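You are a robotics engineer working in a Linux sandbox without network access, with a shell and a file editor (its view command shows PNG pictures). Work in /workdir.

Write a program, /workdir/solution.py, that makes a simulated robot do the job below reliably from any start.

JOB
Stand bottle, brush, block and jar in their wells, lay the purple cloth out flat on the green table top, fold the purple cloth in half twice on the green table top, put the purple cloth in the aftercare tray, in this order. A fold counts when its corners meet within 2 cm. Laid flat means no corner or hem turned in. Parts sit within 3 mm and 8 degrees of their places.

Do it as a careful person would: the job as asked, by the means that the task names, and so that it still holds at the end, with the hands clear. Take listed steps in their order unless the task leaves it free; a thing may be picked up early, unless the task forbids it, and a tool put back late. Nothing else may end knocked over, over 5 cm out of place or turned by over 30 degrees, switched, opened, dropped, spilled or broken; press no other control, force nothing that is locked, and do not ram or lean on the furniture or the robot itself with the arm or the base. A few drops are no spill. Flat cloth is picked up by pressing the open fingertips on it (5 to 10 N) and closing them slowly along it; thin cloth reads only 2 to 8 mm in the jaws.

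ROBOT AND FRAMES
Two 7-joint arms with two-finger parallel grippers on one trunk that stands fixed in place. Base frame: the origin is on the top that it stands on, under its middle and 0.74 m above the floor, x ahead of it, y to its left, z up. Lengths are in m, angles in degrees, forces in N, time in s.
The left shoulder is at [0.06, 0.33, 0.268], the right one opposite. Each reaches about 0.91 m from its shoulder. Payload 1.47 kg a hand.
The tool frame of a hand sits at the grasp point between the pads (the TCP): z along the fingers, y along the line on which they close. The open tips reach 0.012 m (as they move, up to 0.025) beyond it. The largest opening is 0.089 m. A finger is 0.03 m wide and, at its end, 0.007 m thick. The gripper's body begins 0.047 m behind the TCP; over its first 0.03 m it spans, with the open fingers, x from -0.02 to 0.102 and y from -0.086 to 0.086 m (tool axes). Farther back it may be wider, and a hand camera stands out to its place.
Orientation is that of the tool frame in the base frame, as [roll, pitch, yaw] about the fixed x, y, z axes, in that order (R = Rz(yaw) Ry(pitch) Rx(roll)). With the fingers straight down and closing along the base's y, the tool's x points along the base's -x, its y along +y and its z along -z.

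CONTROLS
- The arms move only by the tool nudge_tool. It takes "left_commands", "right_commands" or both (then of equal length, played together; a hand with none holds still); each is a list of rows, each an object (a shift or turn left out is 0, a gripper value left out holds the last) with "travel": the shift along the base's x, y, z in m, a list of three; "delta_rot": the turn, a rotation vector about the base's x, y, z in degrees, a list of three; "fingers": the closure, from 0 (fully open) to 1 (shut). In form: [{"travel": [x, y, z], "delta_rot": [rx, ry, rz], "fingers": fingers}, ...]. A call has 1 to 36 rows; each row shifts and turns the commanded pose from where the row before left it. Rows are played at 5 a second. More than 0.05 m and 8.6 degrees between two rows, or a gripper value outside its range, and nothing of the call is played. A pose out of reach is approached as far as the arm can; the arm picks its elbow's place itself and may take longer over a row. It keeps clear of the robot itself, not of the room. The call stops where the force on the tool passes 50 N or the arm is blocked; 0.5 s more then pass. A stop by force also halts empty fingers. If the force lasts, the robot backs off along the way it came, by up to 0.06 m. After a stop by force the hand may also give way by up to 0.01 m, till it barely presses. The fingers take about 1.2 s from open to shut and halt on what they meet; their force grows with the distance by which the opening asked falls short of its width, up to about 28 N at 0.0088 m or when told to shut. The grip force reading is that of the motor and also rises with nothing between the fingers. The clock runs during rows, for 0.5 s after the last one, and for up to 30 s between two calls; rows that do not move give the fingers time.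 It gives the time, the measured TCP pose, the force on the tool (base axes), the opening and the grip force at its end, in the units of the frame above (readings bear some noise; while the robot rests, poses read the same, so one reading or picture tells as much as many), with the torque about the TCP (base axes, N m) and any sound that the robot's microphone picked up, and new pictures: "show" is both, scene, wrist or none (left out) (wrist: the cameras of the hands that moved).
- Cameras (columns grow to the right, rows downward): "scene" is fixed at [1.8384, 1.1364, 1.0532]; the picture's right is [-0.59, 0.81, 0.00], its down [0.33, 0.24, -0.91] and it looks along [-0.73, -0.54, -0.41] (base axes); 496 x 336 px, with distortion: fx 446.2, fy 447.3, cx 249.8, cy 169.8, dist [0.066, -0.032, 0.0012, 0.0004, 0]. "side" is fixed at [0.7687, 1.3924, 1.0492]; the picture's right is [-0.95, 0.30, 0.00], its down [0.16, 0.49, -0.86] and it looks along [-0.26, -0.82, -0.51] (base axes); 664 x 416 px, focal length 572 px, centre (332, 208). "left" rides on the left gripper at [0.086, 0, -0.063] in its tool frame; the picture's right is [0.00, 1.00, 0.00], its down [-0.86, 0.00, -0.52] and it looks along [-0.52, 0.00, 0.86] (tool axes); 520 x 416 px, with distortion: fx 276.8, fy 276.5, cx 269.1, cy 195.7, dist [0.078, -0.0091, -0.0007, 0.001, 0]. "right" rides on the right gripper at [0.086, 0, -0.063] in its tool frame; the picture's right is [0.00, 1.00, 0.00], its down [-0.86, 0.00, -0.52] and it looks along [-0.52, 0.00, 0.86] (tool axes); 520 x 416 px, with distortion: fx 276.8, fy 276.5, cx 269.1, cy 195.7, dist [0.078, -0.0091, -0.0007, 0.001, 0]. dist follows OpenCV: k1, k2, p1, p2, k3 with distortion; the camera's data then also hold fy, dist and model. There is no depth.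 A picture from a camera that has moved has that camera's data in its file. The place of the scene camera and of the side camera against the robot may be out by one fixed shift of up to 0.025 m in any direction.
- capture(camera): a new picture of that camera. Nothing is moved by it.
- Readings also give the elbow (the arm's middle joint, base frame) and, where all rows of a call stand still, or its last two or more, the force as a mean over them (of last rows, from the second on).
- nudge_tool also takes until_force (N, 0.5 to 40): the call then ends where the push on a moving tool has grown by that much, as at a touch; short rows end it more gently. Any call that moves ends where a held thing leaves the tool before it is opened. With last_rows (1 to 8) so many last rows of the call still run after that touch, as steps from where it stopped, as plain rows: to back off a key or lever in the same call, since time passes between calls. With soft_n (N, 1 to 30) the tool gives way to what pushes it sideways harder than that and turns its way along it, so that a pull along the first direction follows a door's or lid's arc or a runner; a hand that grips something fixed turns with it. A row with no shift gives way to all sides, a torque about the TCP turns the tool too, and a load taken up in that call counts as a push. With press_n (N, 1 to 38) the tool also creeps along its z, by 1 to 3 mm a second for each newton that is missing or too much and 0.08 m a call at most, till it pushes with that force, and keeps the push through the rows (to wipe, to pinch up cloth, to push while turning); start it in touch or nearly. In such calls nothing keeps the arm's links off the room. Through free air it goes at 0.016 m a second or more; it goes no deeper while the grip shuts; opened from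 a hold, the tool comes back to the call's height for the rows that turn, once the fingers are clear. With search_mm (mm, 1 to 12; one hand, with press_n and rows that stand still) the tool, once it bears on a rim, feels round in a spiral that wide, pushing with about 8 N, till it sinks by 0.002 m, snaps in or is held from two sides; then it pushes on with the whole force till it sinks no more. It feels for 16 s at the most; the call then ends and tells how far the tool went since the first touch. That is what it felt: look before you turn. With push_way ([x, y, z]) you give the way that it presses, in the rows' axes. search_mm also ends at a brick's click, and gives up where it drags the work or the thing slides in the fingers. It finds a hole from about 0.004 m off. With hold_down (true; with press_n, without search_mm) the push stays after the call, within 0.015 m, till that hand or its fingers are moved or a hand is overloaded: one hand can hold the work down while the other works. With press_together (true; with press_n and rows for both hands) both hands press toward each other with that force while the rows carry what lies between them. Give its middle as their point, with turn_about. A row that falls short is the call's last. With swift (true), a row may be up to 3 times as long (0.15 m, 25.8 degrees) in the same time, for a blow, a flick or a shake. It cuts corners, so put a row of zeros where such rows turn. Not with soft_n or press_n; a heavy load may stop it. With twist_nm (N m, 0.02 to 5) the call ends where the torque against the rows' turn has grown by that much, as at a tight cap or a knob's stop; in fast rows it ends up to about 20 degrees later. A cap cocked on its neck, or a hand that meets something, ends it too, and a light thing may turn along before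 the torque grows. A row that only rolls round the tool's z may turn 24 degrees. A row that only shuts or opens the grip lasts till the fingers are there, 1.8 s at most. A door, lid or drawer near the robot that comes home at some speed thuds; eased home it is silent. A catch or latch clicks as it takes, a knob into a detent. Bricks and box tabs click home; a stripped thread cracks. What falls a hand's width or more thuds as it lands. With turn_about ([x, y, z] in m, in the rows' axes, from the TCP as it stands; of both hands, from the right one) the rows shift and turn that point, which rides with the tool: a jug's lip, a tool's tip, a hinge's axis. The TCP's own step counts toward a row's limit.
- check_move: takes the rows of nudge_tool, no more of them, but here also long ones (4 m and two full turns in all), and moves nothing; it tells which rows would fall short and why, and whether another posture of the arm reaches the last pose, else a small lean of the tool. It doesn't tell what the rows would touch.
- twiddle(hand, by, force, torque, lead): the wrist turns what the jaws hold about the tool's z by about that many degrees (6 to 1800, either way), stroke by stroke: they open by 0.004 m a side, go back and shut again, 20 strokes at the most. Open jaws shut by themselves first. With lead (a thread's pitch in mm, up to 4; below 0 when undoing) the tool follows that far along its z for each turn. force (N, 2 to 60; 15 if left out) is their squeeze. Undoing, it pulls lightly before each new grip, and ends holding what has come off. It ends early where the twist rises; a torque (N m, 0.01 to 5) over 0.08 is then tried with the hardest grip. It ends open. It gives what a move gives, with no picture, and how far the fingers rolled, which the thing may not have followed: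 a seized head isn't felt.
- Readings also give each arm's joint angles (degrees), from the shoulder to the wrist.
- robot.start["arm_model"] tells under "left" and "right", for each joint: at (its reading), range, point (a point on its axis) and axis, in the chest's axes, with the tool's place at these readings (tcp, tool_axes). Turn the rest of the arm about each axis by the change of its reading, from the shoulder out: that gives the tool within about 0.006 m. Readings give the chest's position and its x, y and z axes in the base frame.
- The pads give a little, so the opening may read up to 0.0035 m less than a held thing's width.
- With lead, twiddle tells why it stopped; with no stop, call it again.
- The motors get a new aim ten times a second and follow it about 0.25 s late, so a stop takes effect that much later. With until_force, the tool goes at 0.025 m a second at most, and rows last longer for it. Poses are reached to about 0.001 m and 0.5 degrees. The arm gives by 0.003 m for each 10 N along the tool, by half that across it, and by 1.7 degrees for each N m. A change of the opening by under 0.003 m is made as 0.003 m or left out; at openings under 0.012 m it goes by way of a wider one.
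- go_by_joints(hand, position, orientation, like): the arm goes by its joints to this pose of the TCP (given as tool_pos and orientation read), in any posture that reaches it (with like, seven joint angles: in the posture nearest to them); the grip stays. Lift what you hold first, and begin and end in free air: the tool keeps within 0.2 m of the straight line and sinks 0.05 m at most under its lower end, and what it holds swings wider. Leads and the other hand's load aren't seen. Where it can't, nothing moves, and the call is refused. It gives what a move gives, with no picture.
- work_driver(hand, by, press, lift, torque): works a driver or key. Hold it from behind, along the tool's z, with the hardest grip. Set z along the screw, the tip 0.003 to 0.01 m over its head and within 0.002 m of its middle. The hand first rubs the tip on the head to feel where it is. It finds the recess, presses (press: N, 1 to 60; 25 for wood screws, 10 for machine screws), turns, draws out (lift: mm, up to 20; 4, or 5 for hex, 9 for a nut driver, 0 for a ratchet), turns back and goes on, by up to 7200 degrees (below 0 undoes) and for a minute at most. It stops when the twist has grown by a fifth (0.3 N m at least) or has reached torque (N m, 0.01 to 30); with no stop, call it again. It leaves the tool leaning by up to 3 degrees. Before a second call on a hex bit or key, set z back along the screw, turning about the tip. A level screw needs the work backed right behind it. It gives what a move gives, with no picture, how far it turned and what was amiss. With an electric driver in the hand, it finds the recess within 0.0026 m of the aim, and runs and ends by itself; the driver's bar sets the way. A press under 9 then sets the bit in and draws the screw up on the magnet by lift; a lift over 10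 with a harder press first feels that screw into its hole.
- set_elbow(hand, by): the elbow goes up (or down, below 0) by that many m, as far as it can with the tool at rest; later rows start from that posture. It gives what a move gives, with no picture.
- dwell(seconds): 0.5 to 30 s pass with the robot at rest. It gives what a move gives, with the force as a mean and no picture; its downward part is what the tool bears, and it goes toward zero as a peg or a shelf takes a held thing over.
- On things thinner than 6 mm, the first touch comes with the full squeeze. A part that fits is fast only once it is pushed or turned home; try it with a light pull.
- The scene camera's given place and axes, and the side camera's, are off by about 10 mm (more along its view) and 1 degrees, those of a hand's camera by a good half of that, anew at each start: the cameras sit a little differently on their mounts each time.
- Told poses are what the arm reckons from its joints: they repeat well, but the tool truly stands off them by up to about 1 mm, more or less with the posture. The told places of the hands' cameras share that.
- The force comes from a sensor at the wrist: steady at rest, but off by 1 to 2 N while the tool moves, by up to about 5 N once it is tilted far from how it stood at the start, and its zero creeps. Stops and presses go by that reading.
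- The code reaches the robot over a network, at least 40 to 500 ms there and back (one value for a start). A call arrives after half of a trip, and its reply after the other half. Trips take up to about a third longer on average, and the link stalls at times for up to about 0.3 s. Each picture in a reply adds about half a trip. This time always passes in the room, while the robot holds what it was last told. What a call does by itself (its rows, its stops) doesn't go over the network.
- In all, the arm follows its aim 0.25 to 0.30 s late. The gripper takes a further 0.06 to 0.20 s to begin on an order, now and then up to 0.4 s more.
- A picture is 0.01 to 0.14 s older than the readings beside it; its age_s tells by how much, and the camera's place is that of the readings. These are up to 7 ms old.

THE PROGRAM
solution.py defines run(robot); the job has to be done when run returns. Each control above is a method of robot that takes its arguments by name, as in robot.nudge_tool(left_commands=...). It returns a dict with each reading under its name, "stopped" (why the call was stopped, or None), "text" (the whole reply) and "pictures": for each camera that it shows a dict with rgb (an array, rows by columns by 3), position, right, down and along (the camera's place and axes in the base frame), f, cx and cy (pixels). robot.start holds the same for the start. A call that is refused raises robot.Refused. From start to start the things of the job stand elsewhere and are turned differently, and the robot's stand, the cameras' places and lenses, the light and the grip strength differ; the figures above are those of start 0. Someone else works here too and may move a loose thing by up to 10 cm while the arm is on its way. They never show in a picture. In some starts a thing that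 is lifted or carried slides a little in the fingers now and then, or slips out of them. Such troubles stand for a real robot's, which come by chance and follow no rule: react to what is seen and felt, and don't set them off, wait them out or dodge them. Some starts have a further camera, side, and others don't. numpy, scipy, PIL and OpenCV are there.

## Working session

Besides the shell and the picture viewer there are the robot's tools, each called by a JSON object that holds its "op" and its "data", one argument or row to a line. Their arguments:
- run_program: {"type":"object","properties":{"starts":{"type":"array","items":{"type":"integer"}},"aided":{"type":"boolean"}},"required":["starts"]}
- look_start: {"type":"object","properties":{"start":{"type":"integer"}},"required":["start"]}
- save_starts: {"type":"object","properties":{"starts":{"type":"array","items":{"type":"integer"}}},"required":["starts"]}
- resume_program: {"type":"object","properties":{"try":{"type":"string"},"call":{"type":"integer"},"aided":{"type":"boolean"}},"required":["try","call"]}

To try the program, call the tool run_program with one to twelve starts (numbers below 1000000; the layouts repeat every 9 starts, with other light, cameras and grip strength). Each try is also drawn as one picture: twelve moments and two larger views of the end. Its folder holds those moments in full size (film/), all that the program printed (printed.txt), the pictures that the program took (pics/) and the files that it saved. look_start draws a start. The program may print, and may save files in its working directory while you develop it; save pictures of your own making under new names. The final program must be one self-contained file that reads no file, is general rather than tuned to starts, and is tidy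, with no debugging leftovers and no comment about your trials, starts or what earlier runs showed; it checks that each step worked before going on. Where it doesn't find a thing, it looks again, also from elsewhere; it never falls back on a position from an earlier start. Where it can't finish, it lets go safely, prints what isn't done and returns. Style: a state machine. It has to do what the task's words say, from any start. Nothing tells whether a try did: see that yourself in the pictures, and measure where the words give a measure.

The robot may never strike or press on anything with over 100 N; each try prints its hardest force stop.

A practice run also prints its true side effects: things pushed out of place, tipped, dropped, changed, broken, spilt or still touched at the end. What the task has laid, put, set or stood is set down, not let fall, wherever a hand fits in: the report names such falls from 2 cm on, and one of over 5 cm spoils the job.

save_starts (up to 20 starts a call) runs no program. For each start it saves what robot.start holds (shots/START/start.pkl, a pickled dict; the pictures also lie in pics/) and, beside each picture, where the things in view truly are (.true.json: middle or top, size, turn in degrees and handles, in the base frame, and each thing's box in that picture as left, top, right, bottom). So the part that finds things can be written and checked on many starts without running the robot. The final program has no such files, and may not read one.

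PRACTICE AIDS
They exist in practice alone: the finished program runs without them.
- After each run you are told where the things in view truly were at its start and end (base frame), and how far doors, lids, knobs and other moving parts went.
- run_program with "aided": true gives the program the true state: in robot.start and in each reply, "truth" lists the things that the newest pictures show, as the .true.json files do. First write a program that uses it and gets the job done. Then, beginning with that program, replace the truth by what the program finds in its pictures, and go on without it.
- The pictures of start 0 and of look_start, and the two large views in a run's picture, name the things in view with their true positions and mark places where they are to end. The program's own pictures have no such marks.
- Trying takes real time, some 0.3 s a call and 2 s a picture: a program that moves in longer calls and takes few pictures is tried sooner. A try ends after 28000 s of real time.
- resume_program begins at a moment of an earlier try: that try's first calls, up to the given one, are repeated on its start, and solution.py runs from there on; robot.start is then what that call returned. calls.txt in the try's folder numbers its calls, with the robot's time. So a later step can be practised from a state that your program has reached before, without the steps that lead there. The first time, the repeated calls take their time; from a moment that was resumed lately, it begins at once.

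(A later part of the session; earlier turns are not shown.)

{"op": "run_program", "data": {
  "starts": [1024,1025,1026,1027,1028,1029,1030,1031,1032,1033,1034,1035]
}}

```text
start 1024: the program ran to its end; ended at 520 s after 226 calls; force stops 0; side effects: none; picture: runs/136_start1024/film.png
truly, at the start (base frame, m): aftercare tray middle [0.372, -0.402, 0.014], turned 93.0 degrees; chain wash bottle middle [0.273, -0.257, 0.04], turned 66.0 degrees; chain brush middle [0.23, -0.166, 0.038], turned 57.0 degrees; buffing block middle [0.356, -0.131, 0.03], turned 54.0 degrees; polish jar middle [0.493, -0.118, 0.021], turned 116.0 degrees; purple cloth middle [0.341, 0.233, 0.011], its own corners [[0.443, 0.186, 0.003], [0.467, 0.328, 0.003], [0.196, 0.299, 0.001], [0.204, 0.145, 0.007]], 61% lying open; green table top top [0.185, -0.072, 0.0], turned -90.0 degrees; aftercare tray top [0.404, -0.4, 0.004], turned -87.0 degrees; wooden tray middle [0.262, 0.129, 0.009], turned 84.0 degrees
truly, at the end (base frame, m): aftercare tray middle [0.372, -0.407, 0.014], turned 92.0 degrees; chain wash bottle middle [0.282, -0.477, 0.044], turned 65.0 degrees; chain brush middle [0.281, -0.434, 0.042], turned 11.0 degrees; buffing block middle [0.28, -0.397, 0.034], turned 91.0 degrees; polish jar middle [0.279, -0.348, 0.025], turned 115.0 degrees; purple cloth middle [0.41, -0.408, 0.008], its own corners [[0.335, -0.348, 0.007], [0.341, -0.343, 0.009], [0.339, -0.351, 0.01], [0.344, -0.348, 0.005]], 27% lying open; green table top top [0.185, -0.072, 0.0], turned -90.0 degrees; aftercare tray top [0.404, -0.406, 0.004], turned -88.0 degrees; wooden tray middle [0.262, 0.129, 0.009], turned 84.0 degrees; battery pack middle [0.27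, 0.468, 0.025], turned 90.0 degrees; red lead middle [0.385, 0.538, 0.003]; yellow lead middle [0.465, 0.538, 0.003]; lens stand middle [0.269, 0.57, 0.055], turned 90.0 degrees
The job is done.

start 1025: the program ran to its end; ended at 538 s after 231 calls; force stops 0; side effects: none; picture: runs/136_start1025/film.png
truly, at the start (base frame, m): aftercare tray middle [0.301, -0.399, 0.014], turned 85.0 degrees; chain wash bottle middle [0.176, -0.23, 0.04], turned 62.0 degrees; chain brush middle [0.257, -0.221, 0.038], turned 96.0 degrees; buffing block middle [0.328, -0.251, 0.03], turned 90.0 degrees; polish jar middle [0.472, -0.19, 0.021], turned 129.0 degrees; purple cloth middle [0.341, 0.238, 0.01], its own corners [[0.447, 0.18, 0.001], [0.468, 0.328, 0.003], [0.196, 0.3, 0.001], [0.207, 0.143, 0.007]], 61% lying open; green table top top [0.185, -0.073, 0.0], turned -90.0 degrees; aftercare tray top [0.333, -0.401, 0.004], turned -95.0 degrees; wooden tray middle [0.272, 0.119, 0.009], turned 103.0 degrees
truly, at the end (base frame, m): aftercare tray middle [0.298, -0.4, 0.014], turned 84.0 degrees; chain wash bottle middle [0.199, -0.457, 0.044], turned 65.0 degrees; chain brush middle [0.204, -0.415, 0.042], turned 49.0 degrees; buffing block middle [0.208, -0.377, 0.034], turned 84.0 degrees; polish jar middle [0.213, -0.329, 0.025], turned 127.0 degrees; purple cloth middle [0.331, -0.409, 0.008], its own corners [[0.266, -0.34, 0.007], [0.27, -0.335, 0.009], [0.268, -0.344, 0.01], [0.27, -0.34, 0.005]], 27% lying open; green table top top [0.185, -0.073, 0.0], turned -90.0 degrees; aftercare tray top [0.33, -0.403, 0.004], turned -96.0 degrees; wooden tray middle [0.272, 0.142, 0.009], turned 97.0 degrees; battery pack middle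 [0.27, 0.468, 0.025], turned 90.0 degrees; red lead middle [0.385, 0.538, 0.003]; yellow lead middle [0.465, 0.538, 0.003]; lens stand middle [0.269, 0.57, 0.055], turned 90.0 degrees
The job is done.

start 1026: the program ran to its end; ended at 503 s after 225 calls; force stops 0; side effects: none; picture: runs/136_start1026/film.png
truly, at the start (base frame, m): aftercare tray middle [0.339, -0.394, 0.014], turned 86.0 degrees; chain wash bottle middle [0.187, -0.213, 0.04], turned 103.0 degrees; chain brush middle [0.267, -0.153, 0.038], turned 98.0 degrees; buffing block middle [0.357, -0.254, 0.03], turned 100.0 degrees; polish jar middle [0.466, -0.193, 0.021], turned 91.0 degrees; purple cloth middle [0.341, 0.232, 0.013], its own corners [[0.457, 0.168, 0.001], [0.467, 0.328, 0.003], [0.196, 0.3, 0.001], [0.206, 0.143, 0.007]], 62% lying open; green table top top [0.185, -0.072, 0.0], turned -90.0 degrees; aftercare tray top [0.371, -0.396, 0.004], turned -94.0 degrees; wooden tray middle [0.228, 0.145, 0.009], turned 85.0 degrees
truly, at the end (base frame, m): aftercare tray middle [0.339, -0.396, 0.014], turned 86.0 degrees; chain wash bottle middle [0.243, -0.457, 0.044], turned 103.0 degrees; chain brush middle [0.246, -0.415, 0.042], turned 78.0 degrees; buffing block middle [0.249, -0.378, 0.034], turned 85.0 degrees; polish jar middle [0.251, -0.328, 0.025], turned 91.0 degrees; purple cloth middle [0.374, -0.4, 0.008], its own corners [[0.309, -0.329, 0.007], [0.313, -0.328, 0.009], [0.31, -0.336, 0.01], [0.312, -0.333, 0.005]], 27% lying open; green table top top [0.185, -0.072, 0.0], turned -90.0 degrees; aftercare tray top [0.371, -0.398, 0.004], turned -94.0 degrees; wooden tray middle [0.228, 0.145, 0.009], turned 85.0 degrees; battery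 pack middle [0.27, 0.468, 0.025], turned 90.0 degrees; red lead middle [0.385, 0.538, 0.003]; yellow lead middle [0.465, 0.538, 0.003]; lens stand middle [0.269, 0.57, 0.055], turned 90.0 degrees
The job is done.

start 1027: the program ran to its end; ended at 548 s after 226 calls; force stops 0; side effects: none; picture: runs/136_start1027/film.png
truly, at the start (base frame, m): aftercare tray middle [0.288, -0.376, 0.014], turned 89.0 degrees; chain wash bottle middle [0.164, -0.109, 0.04], turned 126.0 degrees; chain brush middle [0.238, -0.128, 0.038], turned 94.0 degrees; buffing block middle [0.415, -0.167, 0.03], turned 61.0 degrees; polish jar middle [0.486, -0.286, 0.021], turned 66.0 degrees; purple cloth middle [0.341, 0.232, 0.012], its own corners [[0.458, 0.135, 0.026], [0.464, 0.327, 0.003], [0.195, 0.302, 0.001], [0.205, 0.142, 0.007]], 63% lying open; green table top top [0.185, -0.072, 0.0], turned -90.0 degrees; aftercare tray top [0.32, -0.376, 0.004], turned -91.0 degrees; wooden tray middle [0.299, 0.153, 0.009], turned 81.0 degrees
truly, at the end (base frame, m): aftercare tray middle [0.287, -0.376, 0.014], turned 88.0 degrees; chain wash bottle middle [0.193, -0.441, 0.044], turned 125.0 degrees; chain brush middle [0.194, -0.399, 0.042], turned 73.0 degrees; buffing block middle [0.195, -0.362, 0.034], turned 88.0 degrees; polish jar middle [0.197, -0.313, 0.025], turned 66.0 degrees; purple cloth middle [0.324, -0.381, 0.008], its own corners [[0.256, -0.313, 0.008], [0.258, -0.31, 0.009], [0.256, -0.32, 0.01], [0.261, -0.316, 0.005]], 27% lying open; green table top top [0.185, -0.072, 0.0], turned -90.0 degrees; aftercare tray top [0.319, -0.377, 0.004], turned -92.0 degrees; wooden tray middle [0.299, 0.153, 0.009], turned 81.0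 degrees; battery pack middle [0.27, 0.468, 0.025], turned 90.0 degrees; red lead middle [0.385, 0.538, 0.003]; yellow lead middle [0.465, 0.538, 0.003]; lens stand middle [0.269, 0.57, 0.055], turned 90.0 degrees
The job is done.

start 1028: the program ran to its end; ended at 520 s after 228 calls; force stops 0; side effects: none; picture: runs/136_start1028/film.png
truly, at the start (base frame, m): aftercare tray middle [0.357, -0.382, 0.014], turned 88.0 degrees; chain wash bottle middle [0.359, -0.16, 0.04], turned 76.0 degrees; chain brush middle [0.26, -0.176, 0.038], turned 77.0 degrees; buffing block middle [0.353, -0.112, 0.03], turned 113.0 degrees; polish jar middle [0.442, -0.112, 0.021], turned 86.0 degrees; purple cloth middle [0.341, 0.232, 0.013], its own corners [[0.453, 0.169, 0.001], [0.467, 0.329, 0.003], [0.196, 0.301, 0.001], [0.205, 0.143, 0.007]], 61% lying open; green table top top [0.185, -0.072, 0.0], turned -90.0 degrees; aftercare tray top [0.389, -0.383, 0.004], turned -92.0 degrees; wooden tray middle [0.245, 0.145, 0.009], turned 82.0 degrees
truly, at the end (base frame, m): aftercare tray middle [0.354, -0.384, 0.014], turned 87.0 degrees; chain wash bottle middle [0.258, -0.446, 0.044], turned 74.0 degrees; chain brush middle [0.26, -0.404, 0.042], turned 75.0 degrees; buffing block middle [0.262, -0.366, 0.034], turned 87.0 degrees; polish jar middle [0.265, -0.318, 0.025], turned 86.0 degrees; purple cloth middle [0.39, -0.389, 0.008], its own corners [[0.321, -0.322, 0.007], [0.329, -0.317, 0.009], [0.326, -0.326, 0.01], [0.324, -0.323, 0.005]], 28% lying open; green table top top [0.185, -0.072, 0.0], turned -90.0 degrees; aftercare tray top [0.386, -0.386, 0.004], turned -93.0 degrees; wooden tray middle [0.245, 0.145, 0.009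], turned 82.0 degrees; battery pack middle [0.27, 0.468, 0.025], turned 90.0 degrees; red lead middle [0.385, 0.538, 0.003]; yellow lead middle [0.465, 0.538, 0.003]; lens stand middle [0.269, 0.57, 0.055], turned 90.0 degrees
The job is done.

start 1029: the program ran to its end; ended at 529 s after 215 calls; force stops 0; side effects: none; picture: runs/136_start1029/film.png
truly, at the start (base frame, m): aftercare tray middle [0.369, -0.384, 0.014], turned 89.0 degrees; chain wash bottle middle [0.346, -0.156, 0.04], turned 124.0 degrees; chain brush middle [0.2, -0.131, 0.038], turned 78.0 degrees; buffing block middle [0.333, -0.235, 0.03], turned 71.0 degrees; polish jar middle [0.481, -0.157, 0.021], turned 67.0 degrees; purple cloth middle [0.341, 0.231, 0.015], its own corners [[0.459, 0.182, 0.006], [0.465, 0.319, 0.023], [0.198, 0.301, 0.006], [0.205, 0.143, 0.007]], 60% lying open; green table top top [0.185, -0.073, 0.0], turned -90.0 degrees; aftercare tray top [0.401, -0.384, 0.004], turned -91.0 degrees; wooden tray middle [0.303, 0.222, 0.009], turned 91.0 degrees
truly, at the end (base frame, m): aftercare tray middle [0.37, -0.384, 0.014], turned 89.0 degrees; chain wash bottle middle [0.277, -0.45, 0.044], turned 124.0 degrees; chain brush middle [0.278, -0.408, 0.042], turned 32.0 degrees; buffing block middle [0.279, -0.37, 0.034], turned 89.0 degrees; polish jar middle [0.28, -0.321, 0.025], turned 66.0 degrees; purple cloth middle [0.403, -0.39, 0.008], its own corners [[0.334, -0.326, 0.007], [0.336, -0.322, 0.008], [0.332, -0.332, 0.01], [0.339, -0.327, 0.005]], 27% lying open; green table top top [0.185, -0.073, 0.0], turned -90.0 degrees; aftercare tray top [0.402, -0.385, 0.004], turned -91.0 degrees; wooden tray middle [0.303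, 0.222, 0.009], turned 91.0 degrees; battery pack middle [0.27, 0.468, 0.025], turned 90.0 degrees; red lead middle [0.385, 0.538, 0.003]; yellow lead middle [0.465, 0.538, 0.003]; lens stand middle [0.269, 0.57, 0.055], turned 90.0 degrees
The job is done.

start 1030: the program ran to its end; ended at 562 s after 232 calls; force stops 0; side effects: none; picture: runs/136_start1030/film.png
truly, at the start (base frame, m): aftercare tray middle [0.339, -0.39, 0.014], turned 84.0 degrees; chain wash bottle middle [0.207, -0.148, 0.04], turned 53.0 degrees; chain brush middle [0.245, -0.201, 0.038], turned 113.0 degrees; buffing block middle [0.321, -0.172, 0.03], turned 81.0 degrees; polish jar middle [0.432, -0.148, 0.021], turned 116.0 degrees; purple cloth middle [0.341, 0.232, 0.013], its own corners [[0.452, 0.19, 0.009], [0.468, 0.327, 0.003], [0.196, 0.3, 0.001], [0.204, 0.144, 0.007]], 61% lying open; green table top top [0.185, -0.072, 0.0], turned -90.0 degrees; aftercare tray top [0.371, -0.393, 0.004], turned -96.0 degrees; wooden tray middle [0.271, 0.138, 0.009], turned 94.0 degrees
truly, at the end (base frame, m): aftercare tray middle [0.34, -0.388, 0.014], turned 84.0 degrees; chain wash bottle middle [0.241, -0.446, 0.044], turned 67.0 degrees; chain brush middle [0.245, -0.404, 0.042], turned 75.0 degrees; buffing block middle [0.249, -0.367, 0.034], turned 84.0 degrees; polish jar middle [0.254, -0.318, 0.025], turned 116.0 degrees; purple cloth middle [0.376, -0.392, 0.008], its own corners [[0.309, -0.321, 0.007], [0.322, -0.314, 0.009], [0.318, -0.322, 0.01], [0.315, -0.322, 0.005]], 28% lying open; green table top top [0.185, -0.072, 0.0], turned -90.0 degrees; aftercare tray top [0.371, -0.392, 0.004], turned -96.0 degrees; wooden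 tray middle [0.271, 0.138, 0.009], turned 94.0 degrees; battery pack middle [0.27, 0.468, 0.025], turned 90.0 degrees; red lead middle [0.385, 0.538, 0.003]; yellow lead middle [0.465, 0.538, 0.003]; lens stand middle [0.269, 0.57, 0.055], turned 90.0 degrees
CARRY_PART: stopped in row 5 (right hand): the held thing left the tool; the commanded pose is now the measured one
The job is done.

start 1031: the program ran to its end; ended at 494 s after 220 calls; force stops 0; side effects: none; picture: runs/136_start1031/film.png
truly, at the start (base frame, m): aftercare tray middle [0.379, -0.384, 0.014], turned 90.0 degrees; chain wash bottle middle [0.257, -0.12, 0.04], turned 106.0 degrees; chain brush middle [0.313, -0.132, 0.038], turned 110.0 degrees; buffing block middle [0.405, -0.221, 0.03], turned 89.0 degrees; polish jar middle [0.464, -0.135, 0.021], turned 109.0 degrees; purple cloth middle [0.341, 0.23, 0.014], its own corners [[0.463, 0.172, 0.006], [0.462, 0.318, 0.006], [0.196, 0.299, 0.008], [0.204, 0.143, 0.007]], 60% lying open; green table top top [0.185, -0.072, 0.0], turned -90.0 degrees; aftercare tray top [0.411, -0.384, 0.004], turned -90.0 degrees; wooden tray middle [0.338, 0.216, 0.009], turned 93.0 degrees
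truly, at the end (base frame, m): aftercare tray middle [0.38, -0.384, 0.014], turned 90.0 degrees; chain wash bottle middle [0.288, -0.452, 0.044], turned 107.0 degrees; chain brush middle [0.287, -0.41, 0.042], turned 111.0 degrees; buffing block middle [0.288, -0.372, 0.034], turned 90.0 degrees; polish jar middle [0.287, -0.323, 0.025], turned 107.0 degrees; purple cloth middle [0.416, -0.394, 0.008], its own corners [[0.343, -0.329, 0.007], [0.354, -0.324, 0.009], [0.351, -0.332, 0.01], [0.348, -0.33, 0.005]], 28% lying open; green table top top [0.185, -0.072, 0.0], turned -90.0 degrees; aftercare tray top [0.412, -0.384, 0.004], turned -90.0 degrees; wooden tray middle [0.338, 0.216, 0.009], turned 93.0 degrees; battery pack middle [0.27, 0.468, 0.025], turned 90.0 degrees; red lead middle [0.385, 0.538, 0.003]; yellow lead middle [0.465, 0.538, 0.003]; lens stand middle [0.269, 0.57, 0.055], turned 90.0 degrees
The job is done.

start 1032: the program ran to its end; ended at 544 s after 233 calls; force stops 0; side effects: none; picture: runs/136_start1032/film.png
truly, at the start (base frame, m): aftercare tray middle [0.378, -0.396, 0.014], turned 88.0 degrees; chain wash bottle middle [0.306, -0.148, 0.04], turned 52.0 degrees; chain brush middle [0.245, -0.127, 0.038], turned 65.0 degrees; buffing block middle [0.349, -0.235, 0.03], turned 117.0 degrees; polish jar middle [0.416, -0.135, 0.021], turned 98.0 degrees; purple cloth middle [0.341, 0.235, 0.011], its own corners [[0.455, 0.157, 0.001], [0.467, 0.328, 0.003], [0.196, 0.299, 0.001], [0.208, 0.145, 0.006]], 61% lying open; green table top top [0.185, -0.072, 0.0], turned -90.0 degrees; aftercare tray top [0.41, -0.398, 0.004], turned -92.0 degrees; wooden tray middle [0.277, 0.115, 0.009],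 turned 70.0 degrees
truly, at the end (base frame, m): aftercare tray middle [0.377, -0.397, 0.014], turned 88.0 degrees; chain wash bottle middle [0.282, -0.461, 0.044], turned 52.0 degrees; chain brush middle [0.284, -0.419, 0.042], turned 45.0 degrees; buffing block middle [0.286, -0.382, 0.034], turned 87.0 degrees; polish jar middle [0.287, -0.331, 0.025], turned 98.0 degrees; purple cloth middle [0.411, -0.4, 0.008], its own corners [[0.342, -0.333, 0.007], [0.346, -0.33, 0.008], [0.343, -0.339, 0.01], [0.347, -0.335, 0.005]], 26% lying open; green table top top [0.185, -0.072, 0.0], turned -90.0 degrees; aftercare tray top [0.409, -0.398, 0.004], turned -92.0 degrees; wooden tray middle [0.282, 0.152, 0.009], turned 79.0 degrees; battery pack middle [0.27, 0.468, 0.025], turned 90.0 degrees; red lead middle [0.385, 0.538, 0.003]; yellow lead middle [0.465, 0.538, 0.003]; lens stand middle [0.269, 0.57, 0.055], turned 90.0 degrees
The job is done.

start 1033: the program ran to its end; ended at 517 s after 228 calls; force stops 0; side effects: none; picture: runs/136_start1033/film.png
truly, at the start (base frame, m): aftercare tray middle [0.372, -0.402, 0.014], turned 93.0 degrees; chain wash bottle middle [0.273, -0.257, 0.04], turned 66.0 degrees; chain brush middle [0.23, -0.166, 0.038], turned 57.0 degrees; buffing block middle [0.356, -0.131, 0.03], turned 54.0 degrees; polish jar middle [0.493, -0.118, 0.021], turned 116.0 degrees; purple cloth middle [0.341, 0.233, 0.011], its own corners [[0.443, 0.186, 0.003], [0.467, 0.327, 0.003], [0.196, 0.299, 0.001], [0.204, 0.145, 0.007]], 61% lying open; green table top top [0.185, -0.073, 0.0], turned -90.0 degrees; aftercare tray top [0.404, -0.4, 0.004], turned -87.0 degrees; wooden tray middle [0.262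, 0.129, 0.009], turned 84.0 degrees
truly, at the end (base frame, m): aftercare tray middle [0.372, -0.402, 0.014], turned 93.0 degrees; chain wash bottle middle [0.284, -0.474, 0.044], turned 66.0 degrees; chain brush middle [0.282, -0.432, 0.042], turned 12.0 degrees; buffing block middle [0.279, -0.395, 0.034], turned 93.0 degrees; polish jar middle [0.277, -0.345, 0.025], turned 115.0 degrees; purple cloth middle [0.407, -0.407, 0.008], its own corners [[0.333, -0.348, 0.007], [0.336, -0.344, 0.009], [0.334, -0.352, 0.01], [0.337, -0.349, 0.005]], 27% lying open; green table top top [0.185, -0.073, 0.0], turned -90.0 degrees; aftercare tray top [0.404, -0.4, 0.004], turned -87.0 degrees; wooden tray middle [0.262, 0.129, 0.009], turned 84.0 degrees; battery pack middle [0.27, 0.468, 0.025], turned 90.0 degrees; red lead middle [0.385, 0.538, 0.003]; yellow lead middle [0.465, 0.538, 0.003]; lens stand middle [0.269, 0.57, 0.055], turned 90.0 degrees
The job is done.

start 1034: the program ran to its end; ended at 528 s after 220 calls; force stops 0; side effects: none; picture: runs/136_start1034/film.png
truly, at the start (base frame, m): aftercare tray middle [0.301, -0.399, 0.014], turned 85.0 degrees; chain wash bottle middle [0.176, -0.23, 0.04], turned 62.0 degrees; chain brush middle [0.257, -0.221, 0.038], turned 96.0 degrees; buffing block middle [0.328, -0.251, 0.03], turned 90.0 degrees; polish jar middle [0.472, -0.19, 0.021], turned 129.0 degrees; purple cloth middle [0.341, 0.238, 0.01], its own corners [[0.447, 0.18, 0.001], [0.468, 0.328, 0.003], [0.196, 0.3, 0.001], [0.207, 0.143, 0.007]], 61% lying open; green table top top [0.185, -0.072, 0.0], turned -90.0 degrees; aftercare tray top [0.333, -0.401, 0.004], turned -95.0 degrees; wooden tray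 middle [0.272, 0.119, 0.009], turned 103.0 degrees
truly, at the end (base frame, m): aftercare tray middle [0.301, -0.4, 0.014], turned 85.0 degrees; chain wash bottle middle [0.202, -0.459, 0.044], turned 62.0 degrees; chain brush middle [0.207, -0.416, 0.042], turned 50.0 degrees; buffing block middle [0.21, -0.38, 0.034], turned 85.0 degrees; polish jar middle [0.215, -0.33, 0.025], turned 129.0 degrees; purple cloth middle [0.338, -0.406, 0.008], its own corners [[0.271, -0.337, 0.007], [0.281, -0.33, 0.009], [0.277, -0.339, 0.01], [0.276, -0.338, 0.005]], 27% lying open; green table top top [0.185, -0.072, 0.0], turned -90.0 degrees; aftercare tray top [0.332, -0.403, 0.004], turned -95.0 degrees; wooden tray middle [0.272, 0.141, 0.009], turned 98.0 degrees; battery pack middle [0.27, 0.468, 0.025], turned 90.0 degrees; red lead middle [0.385, 0.538, 0.003]; yellow lead middle [0.465, 0.538, 0.003]; lens stand middle [0.269, 0.57, 0.055], turned 90.0 degrees
The job is done.

start 1035: the program ran to its end; ended at 574 s after 225 calls; force stops 0; side effects: none; picture: runs/136_start1035/film.png
truly, at the start (base frame, m): aftercare tray middle [0.339, -0.394, 0.014], turned 86.0 degrees; chain wash bottle middle [0.187, -0.213, 0.04], turned 103.0 degrees; chain brush middle [0.267, -0.153, 0.038], turned 98.0 degrees; buffing block middle [0.357, -0.254, 0.03], turned 100.0 degrees; polish jar middle [0.466, -0.194, 0.021], turned 91.0 degrees; purple cloth middle [0.341, 0.231, 0.013], its own corners [[0.457, 0.168, 0.001], [0.467, 0.327, 0.003], [0.196, 0.3, 0.001], [0.206, 0.143, 0.007]], 62% lying open; green table top top [0.185, -0.073, 0.0], turned -90.0 degrees; aftercare tray top [0.371, -0.396, 0.004], turned -94.0 degrees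; wooden tray middle [0.228, 0.145, 0.009], turned 85.0 degrees
truly, at the end (base frame, m): aftercare tray middle [0.338, -0.394, 0.014], turned 86.0 degrees; chain wash bottle middle [0.241, -0.454, 0.044], turned 103.0 degrees; chain brush middle [0.244, -0.413, 0.042], turned 79.0 degrees; buffing block middle [0.247, -0.376, 0.034], turned 84.0 degrees; polish jar middle [0.25, -0.326, 0.025], turned 90.0 degrees; purple cloth middle [0.372, -0.402, 0.008], its own corners [[0.305, -0.335, 0.007], [0.31, -0.331, 0.009], [0.307, -0.339, 0.01], [0.309, -0.337, 0.005]], 26% lying open; green table top top [0.185, -0.073, 0.0], turned -90.0 degrees; aftercare tray top [0.37, -0.397, 0.004], turned -94.0 degrees; wooden tray middle [0.228, 0.145, 0.009], turned 85.0 degrees; battery pack middle [0.27, 0.468, 0.025], turned 90.0 degrees; red lead middle [0.385, 0.538, 0.003]; yellow lead middle [0.465, 0.538, 0.003]; lens stand middle [0.269, 0.57, 0.055], turned 90.0 degrees
The job is done.
```

View /workdir/runs/136_start1030/film.png

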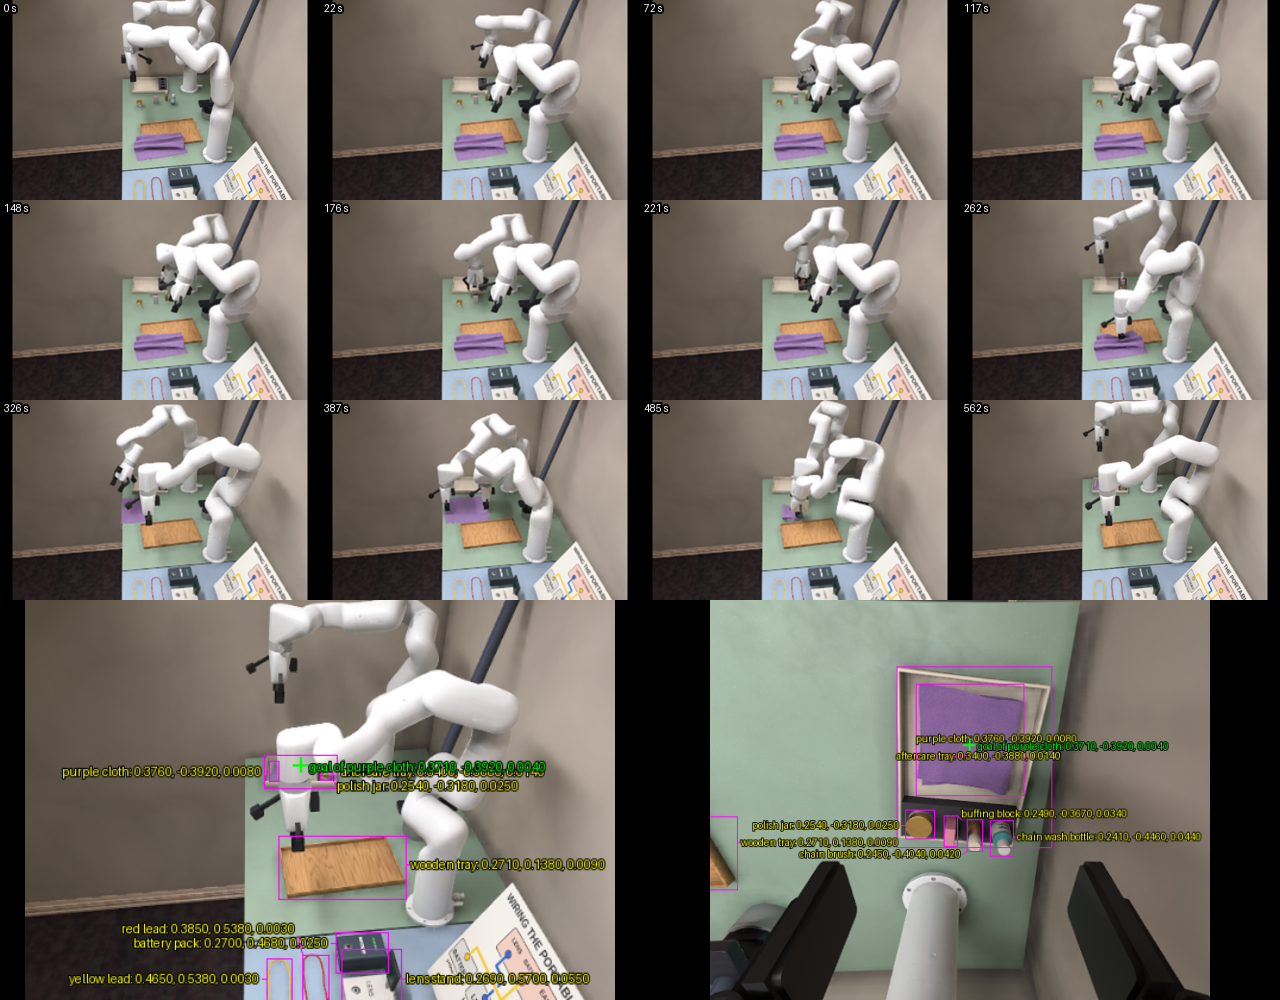

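```bash
cd /workdir && cat dev/top.py | head -40; ls runs/136_start1030 runs/136_start1030/film; cat runs/136_start1030/printed.txt; grep -n -i "stop\|left the" runs/136_start1030/calls.txt | head
```

```text
# top.py RUN_startS[:k] ... : top views (1 mm/px) of the last k wide pictures of a run without log
import sys,glob,json,cv2,numpy as np
rows=[]
for a in sys.argv[1:]:
    run,_,k=a.partition(':');k=int(k or 7);row=[]
    for f in sorted(glob.glob('/workdir/runs/%s/pics/*_[lr]*.png'%run)):
        c=json.load(open(f[:-3]+'json'))
        if c['position'][2]<0.385: continue
        row.append((f,c))
    ims=[]
    for f,c in row[-k:]:
        im=cv2.imread(f);R=np.array([c['right'],c['down'],c['along']]);p=np.array(c['position'])
        def grab(x0,y0,n,s):
            u,v=np.meshgrid(np.arange(n),np.arange(n));P=np.stack([x0-(v-n/2)*s,y0-(u-n/2)*s,0*u+0.003],-1)
            px=cv2.projectPoints(((P-p)@R.T).reshape(-1,3),np.zeros(3),np.zeros(3),np.array([[c['f'],0,c['cx']],[0,c['fy'],c['cy']],[0,0,1]]),np.array(c['dist'],float))[0].reshape(n,n,2).astype(np.float32)
            return cv2.remap(im,px[...,0],px[...,1],cv2.INTER_CUBIC)
        t=grab(0.38,-0.2,200,0.004).astype(int);m=(t[...,0]>t[...,1]*1.2)&(t[...,2]>t[...,1]*1.12)
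        v,u=np.nonzero(m);x0,y0=(0.38-(np.median(v)-100)*0.004,-0.2-(np.median(u)-100)*0.004) if len(v) else (0.38,-0.2)
        s=0.001 if m.sum()*16e-6>0.028 else 0.0006
        t=grab(x0,y0,340,s);cv2.putText(t,run[-4:]+' '+f.split('/')[-1][:3],(3,14),0,0.5,(0,0,255),1);ims.append(t)
    rows.append(np.hstack(ims+[0*ims[0]]*(k-len(ims))))
w=max(r.shape[1] for r in rows)
cv2.imwrite('/workdir/tmp/m.png',np.vstack([np.pad(r,((0,0),(0,w-r.shape[1]),(0,0))) for r in rows]))
runs/136_start1030:
calls.txt
film
film.png
pics
printed.txt
solution.py

runs/136_start1030/film:
00_0s.png
01_22s.png
02_72s.png
03_117s.png
04_148s.png
05_176s.png
06_221s.png
07_262s.png
08_326s.png
09_387s.png
10_485s.png
11_562s.png
CARRY_PART: stopped in row 5 (right hand): the held thing left the tool; the commanded pose is now the measured one
The job is done.
```

```bash
cd /workdir && python3 dev/top.py 136_start1024:8 136_start1025:8 136_start1026:8 136_start1027:8 136_start1028:8 136_start1029:8 && python3 -c "
import cv2;i=cv2.imread('tmp/m.png');cv2.imwrite('tmp/m1.png',cv2.resize(i,None,fx=.65,fy=.65,interpolation=cv2.INTER_AREA))" && python3 dev/top.py 136_start1030:8 136_start1031:8 136_start1032:8 136_start1033:8 136_start1034:8 136_start1035:8 && python3 -c "
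import cv2;i=cv2.imread('tmp/m.png');cv2.imwrite('tmp/m2.png',cv2.resize(i,None,fx=.65,fy=.65,interpolation=cv2.INTER_AREA))"
```

```text
(no output)
```

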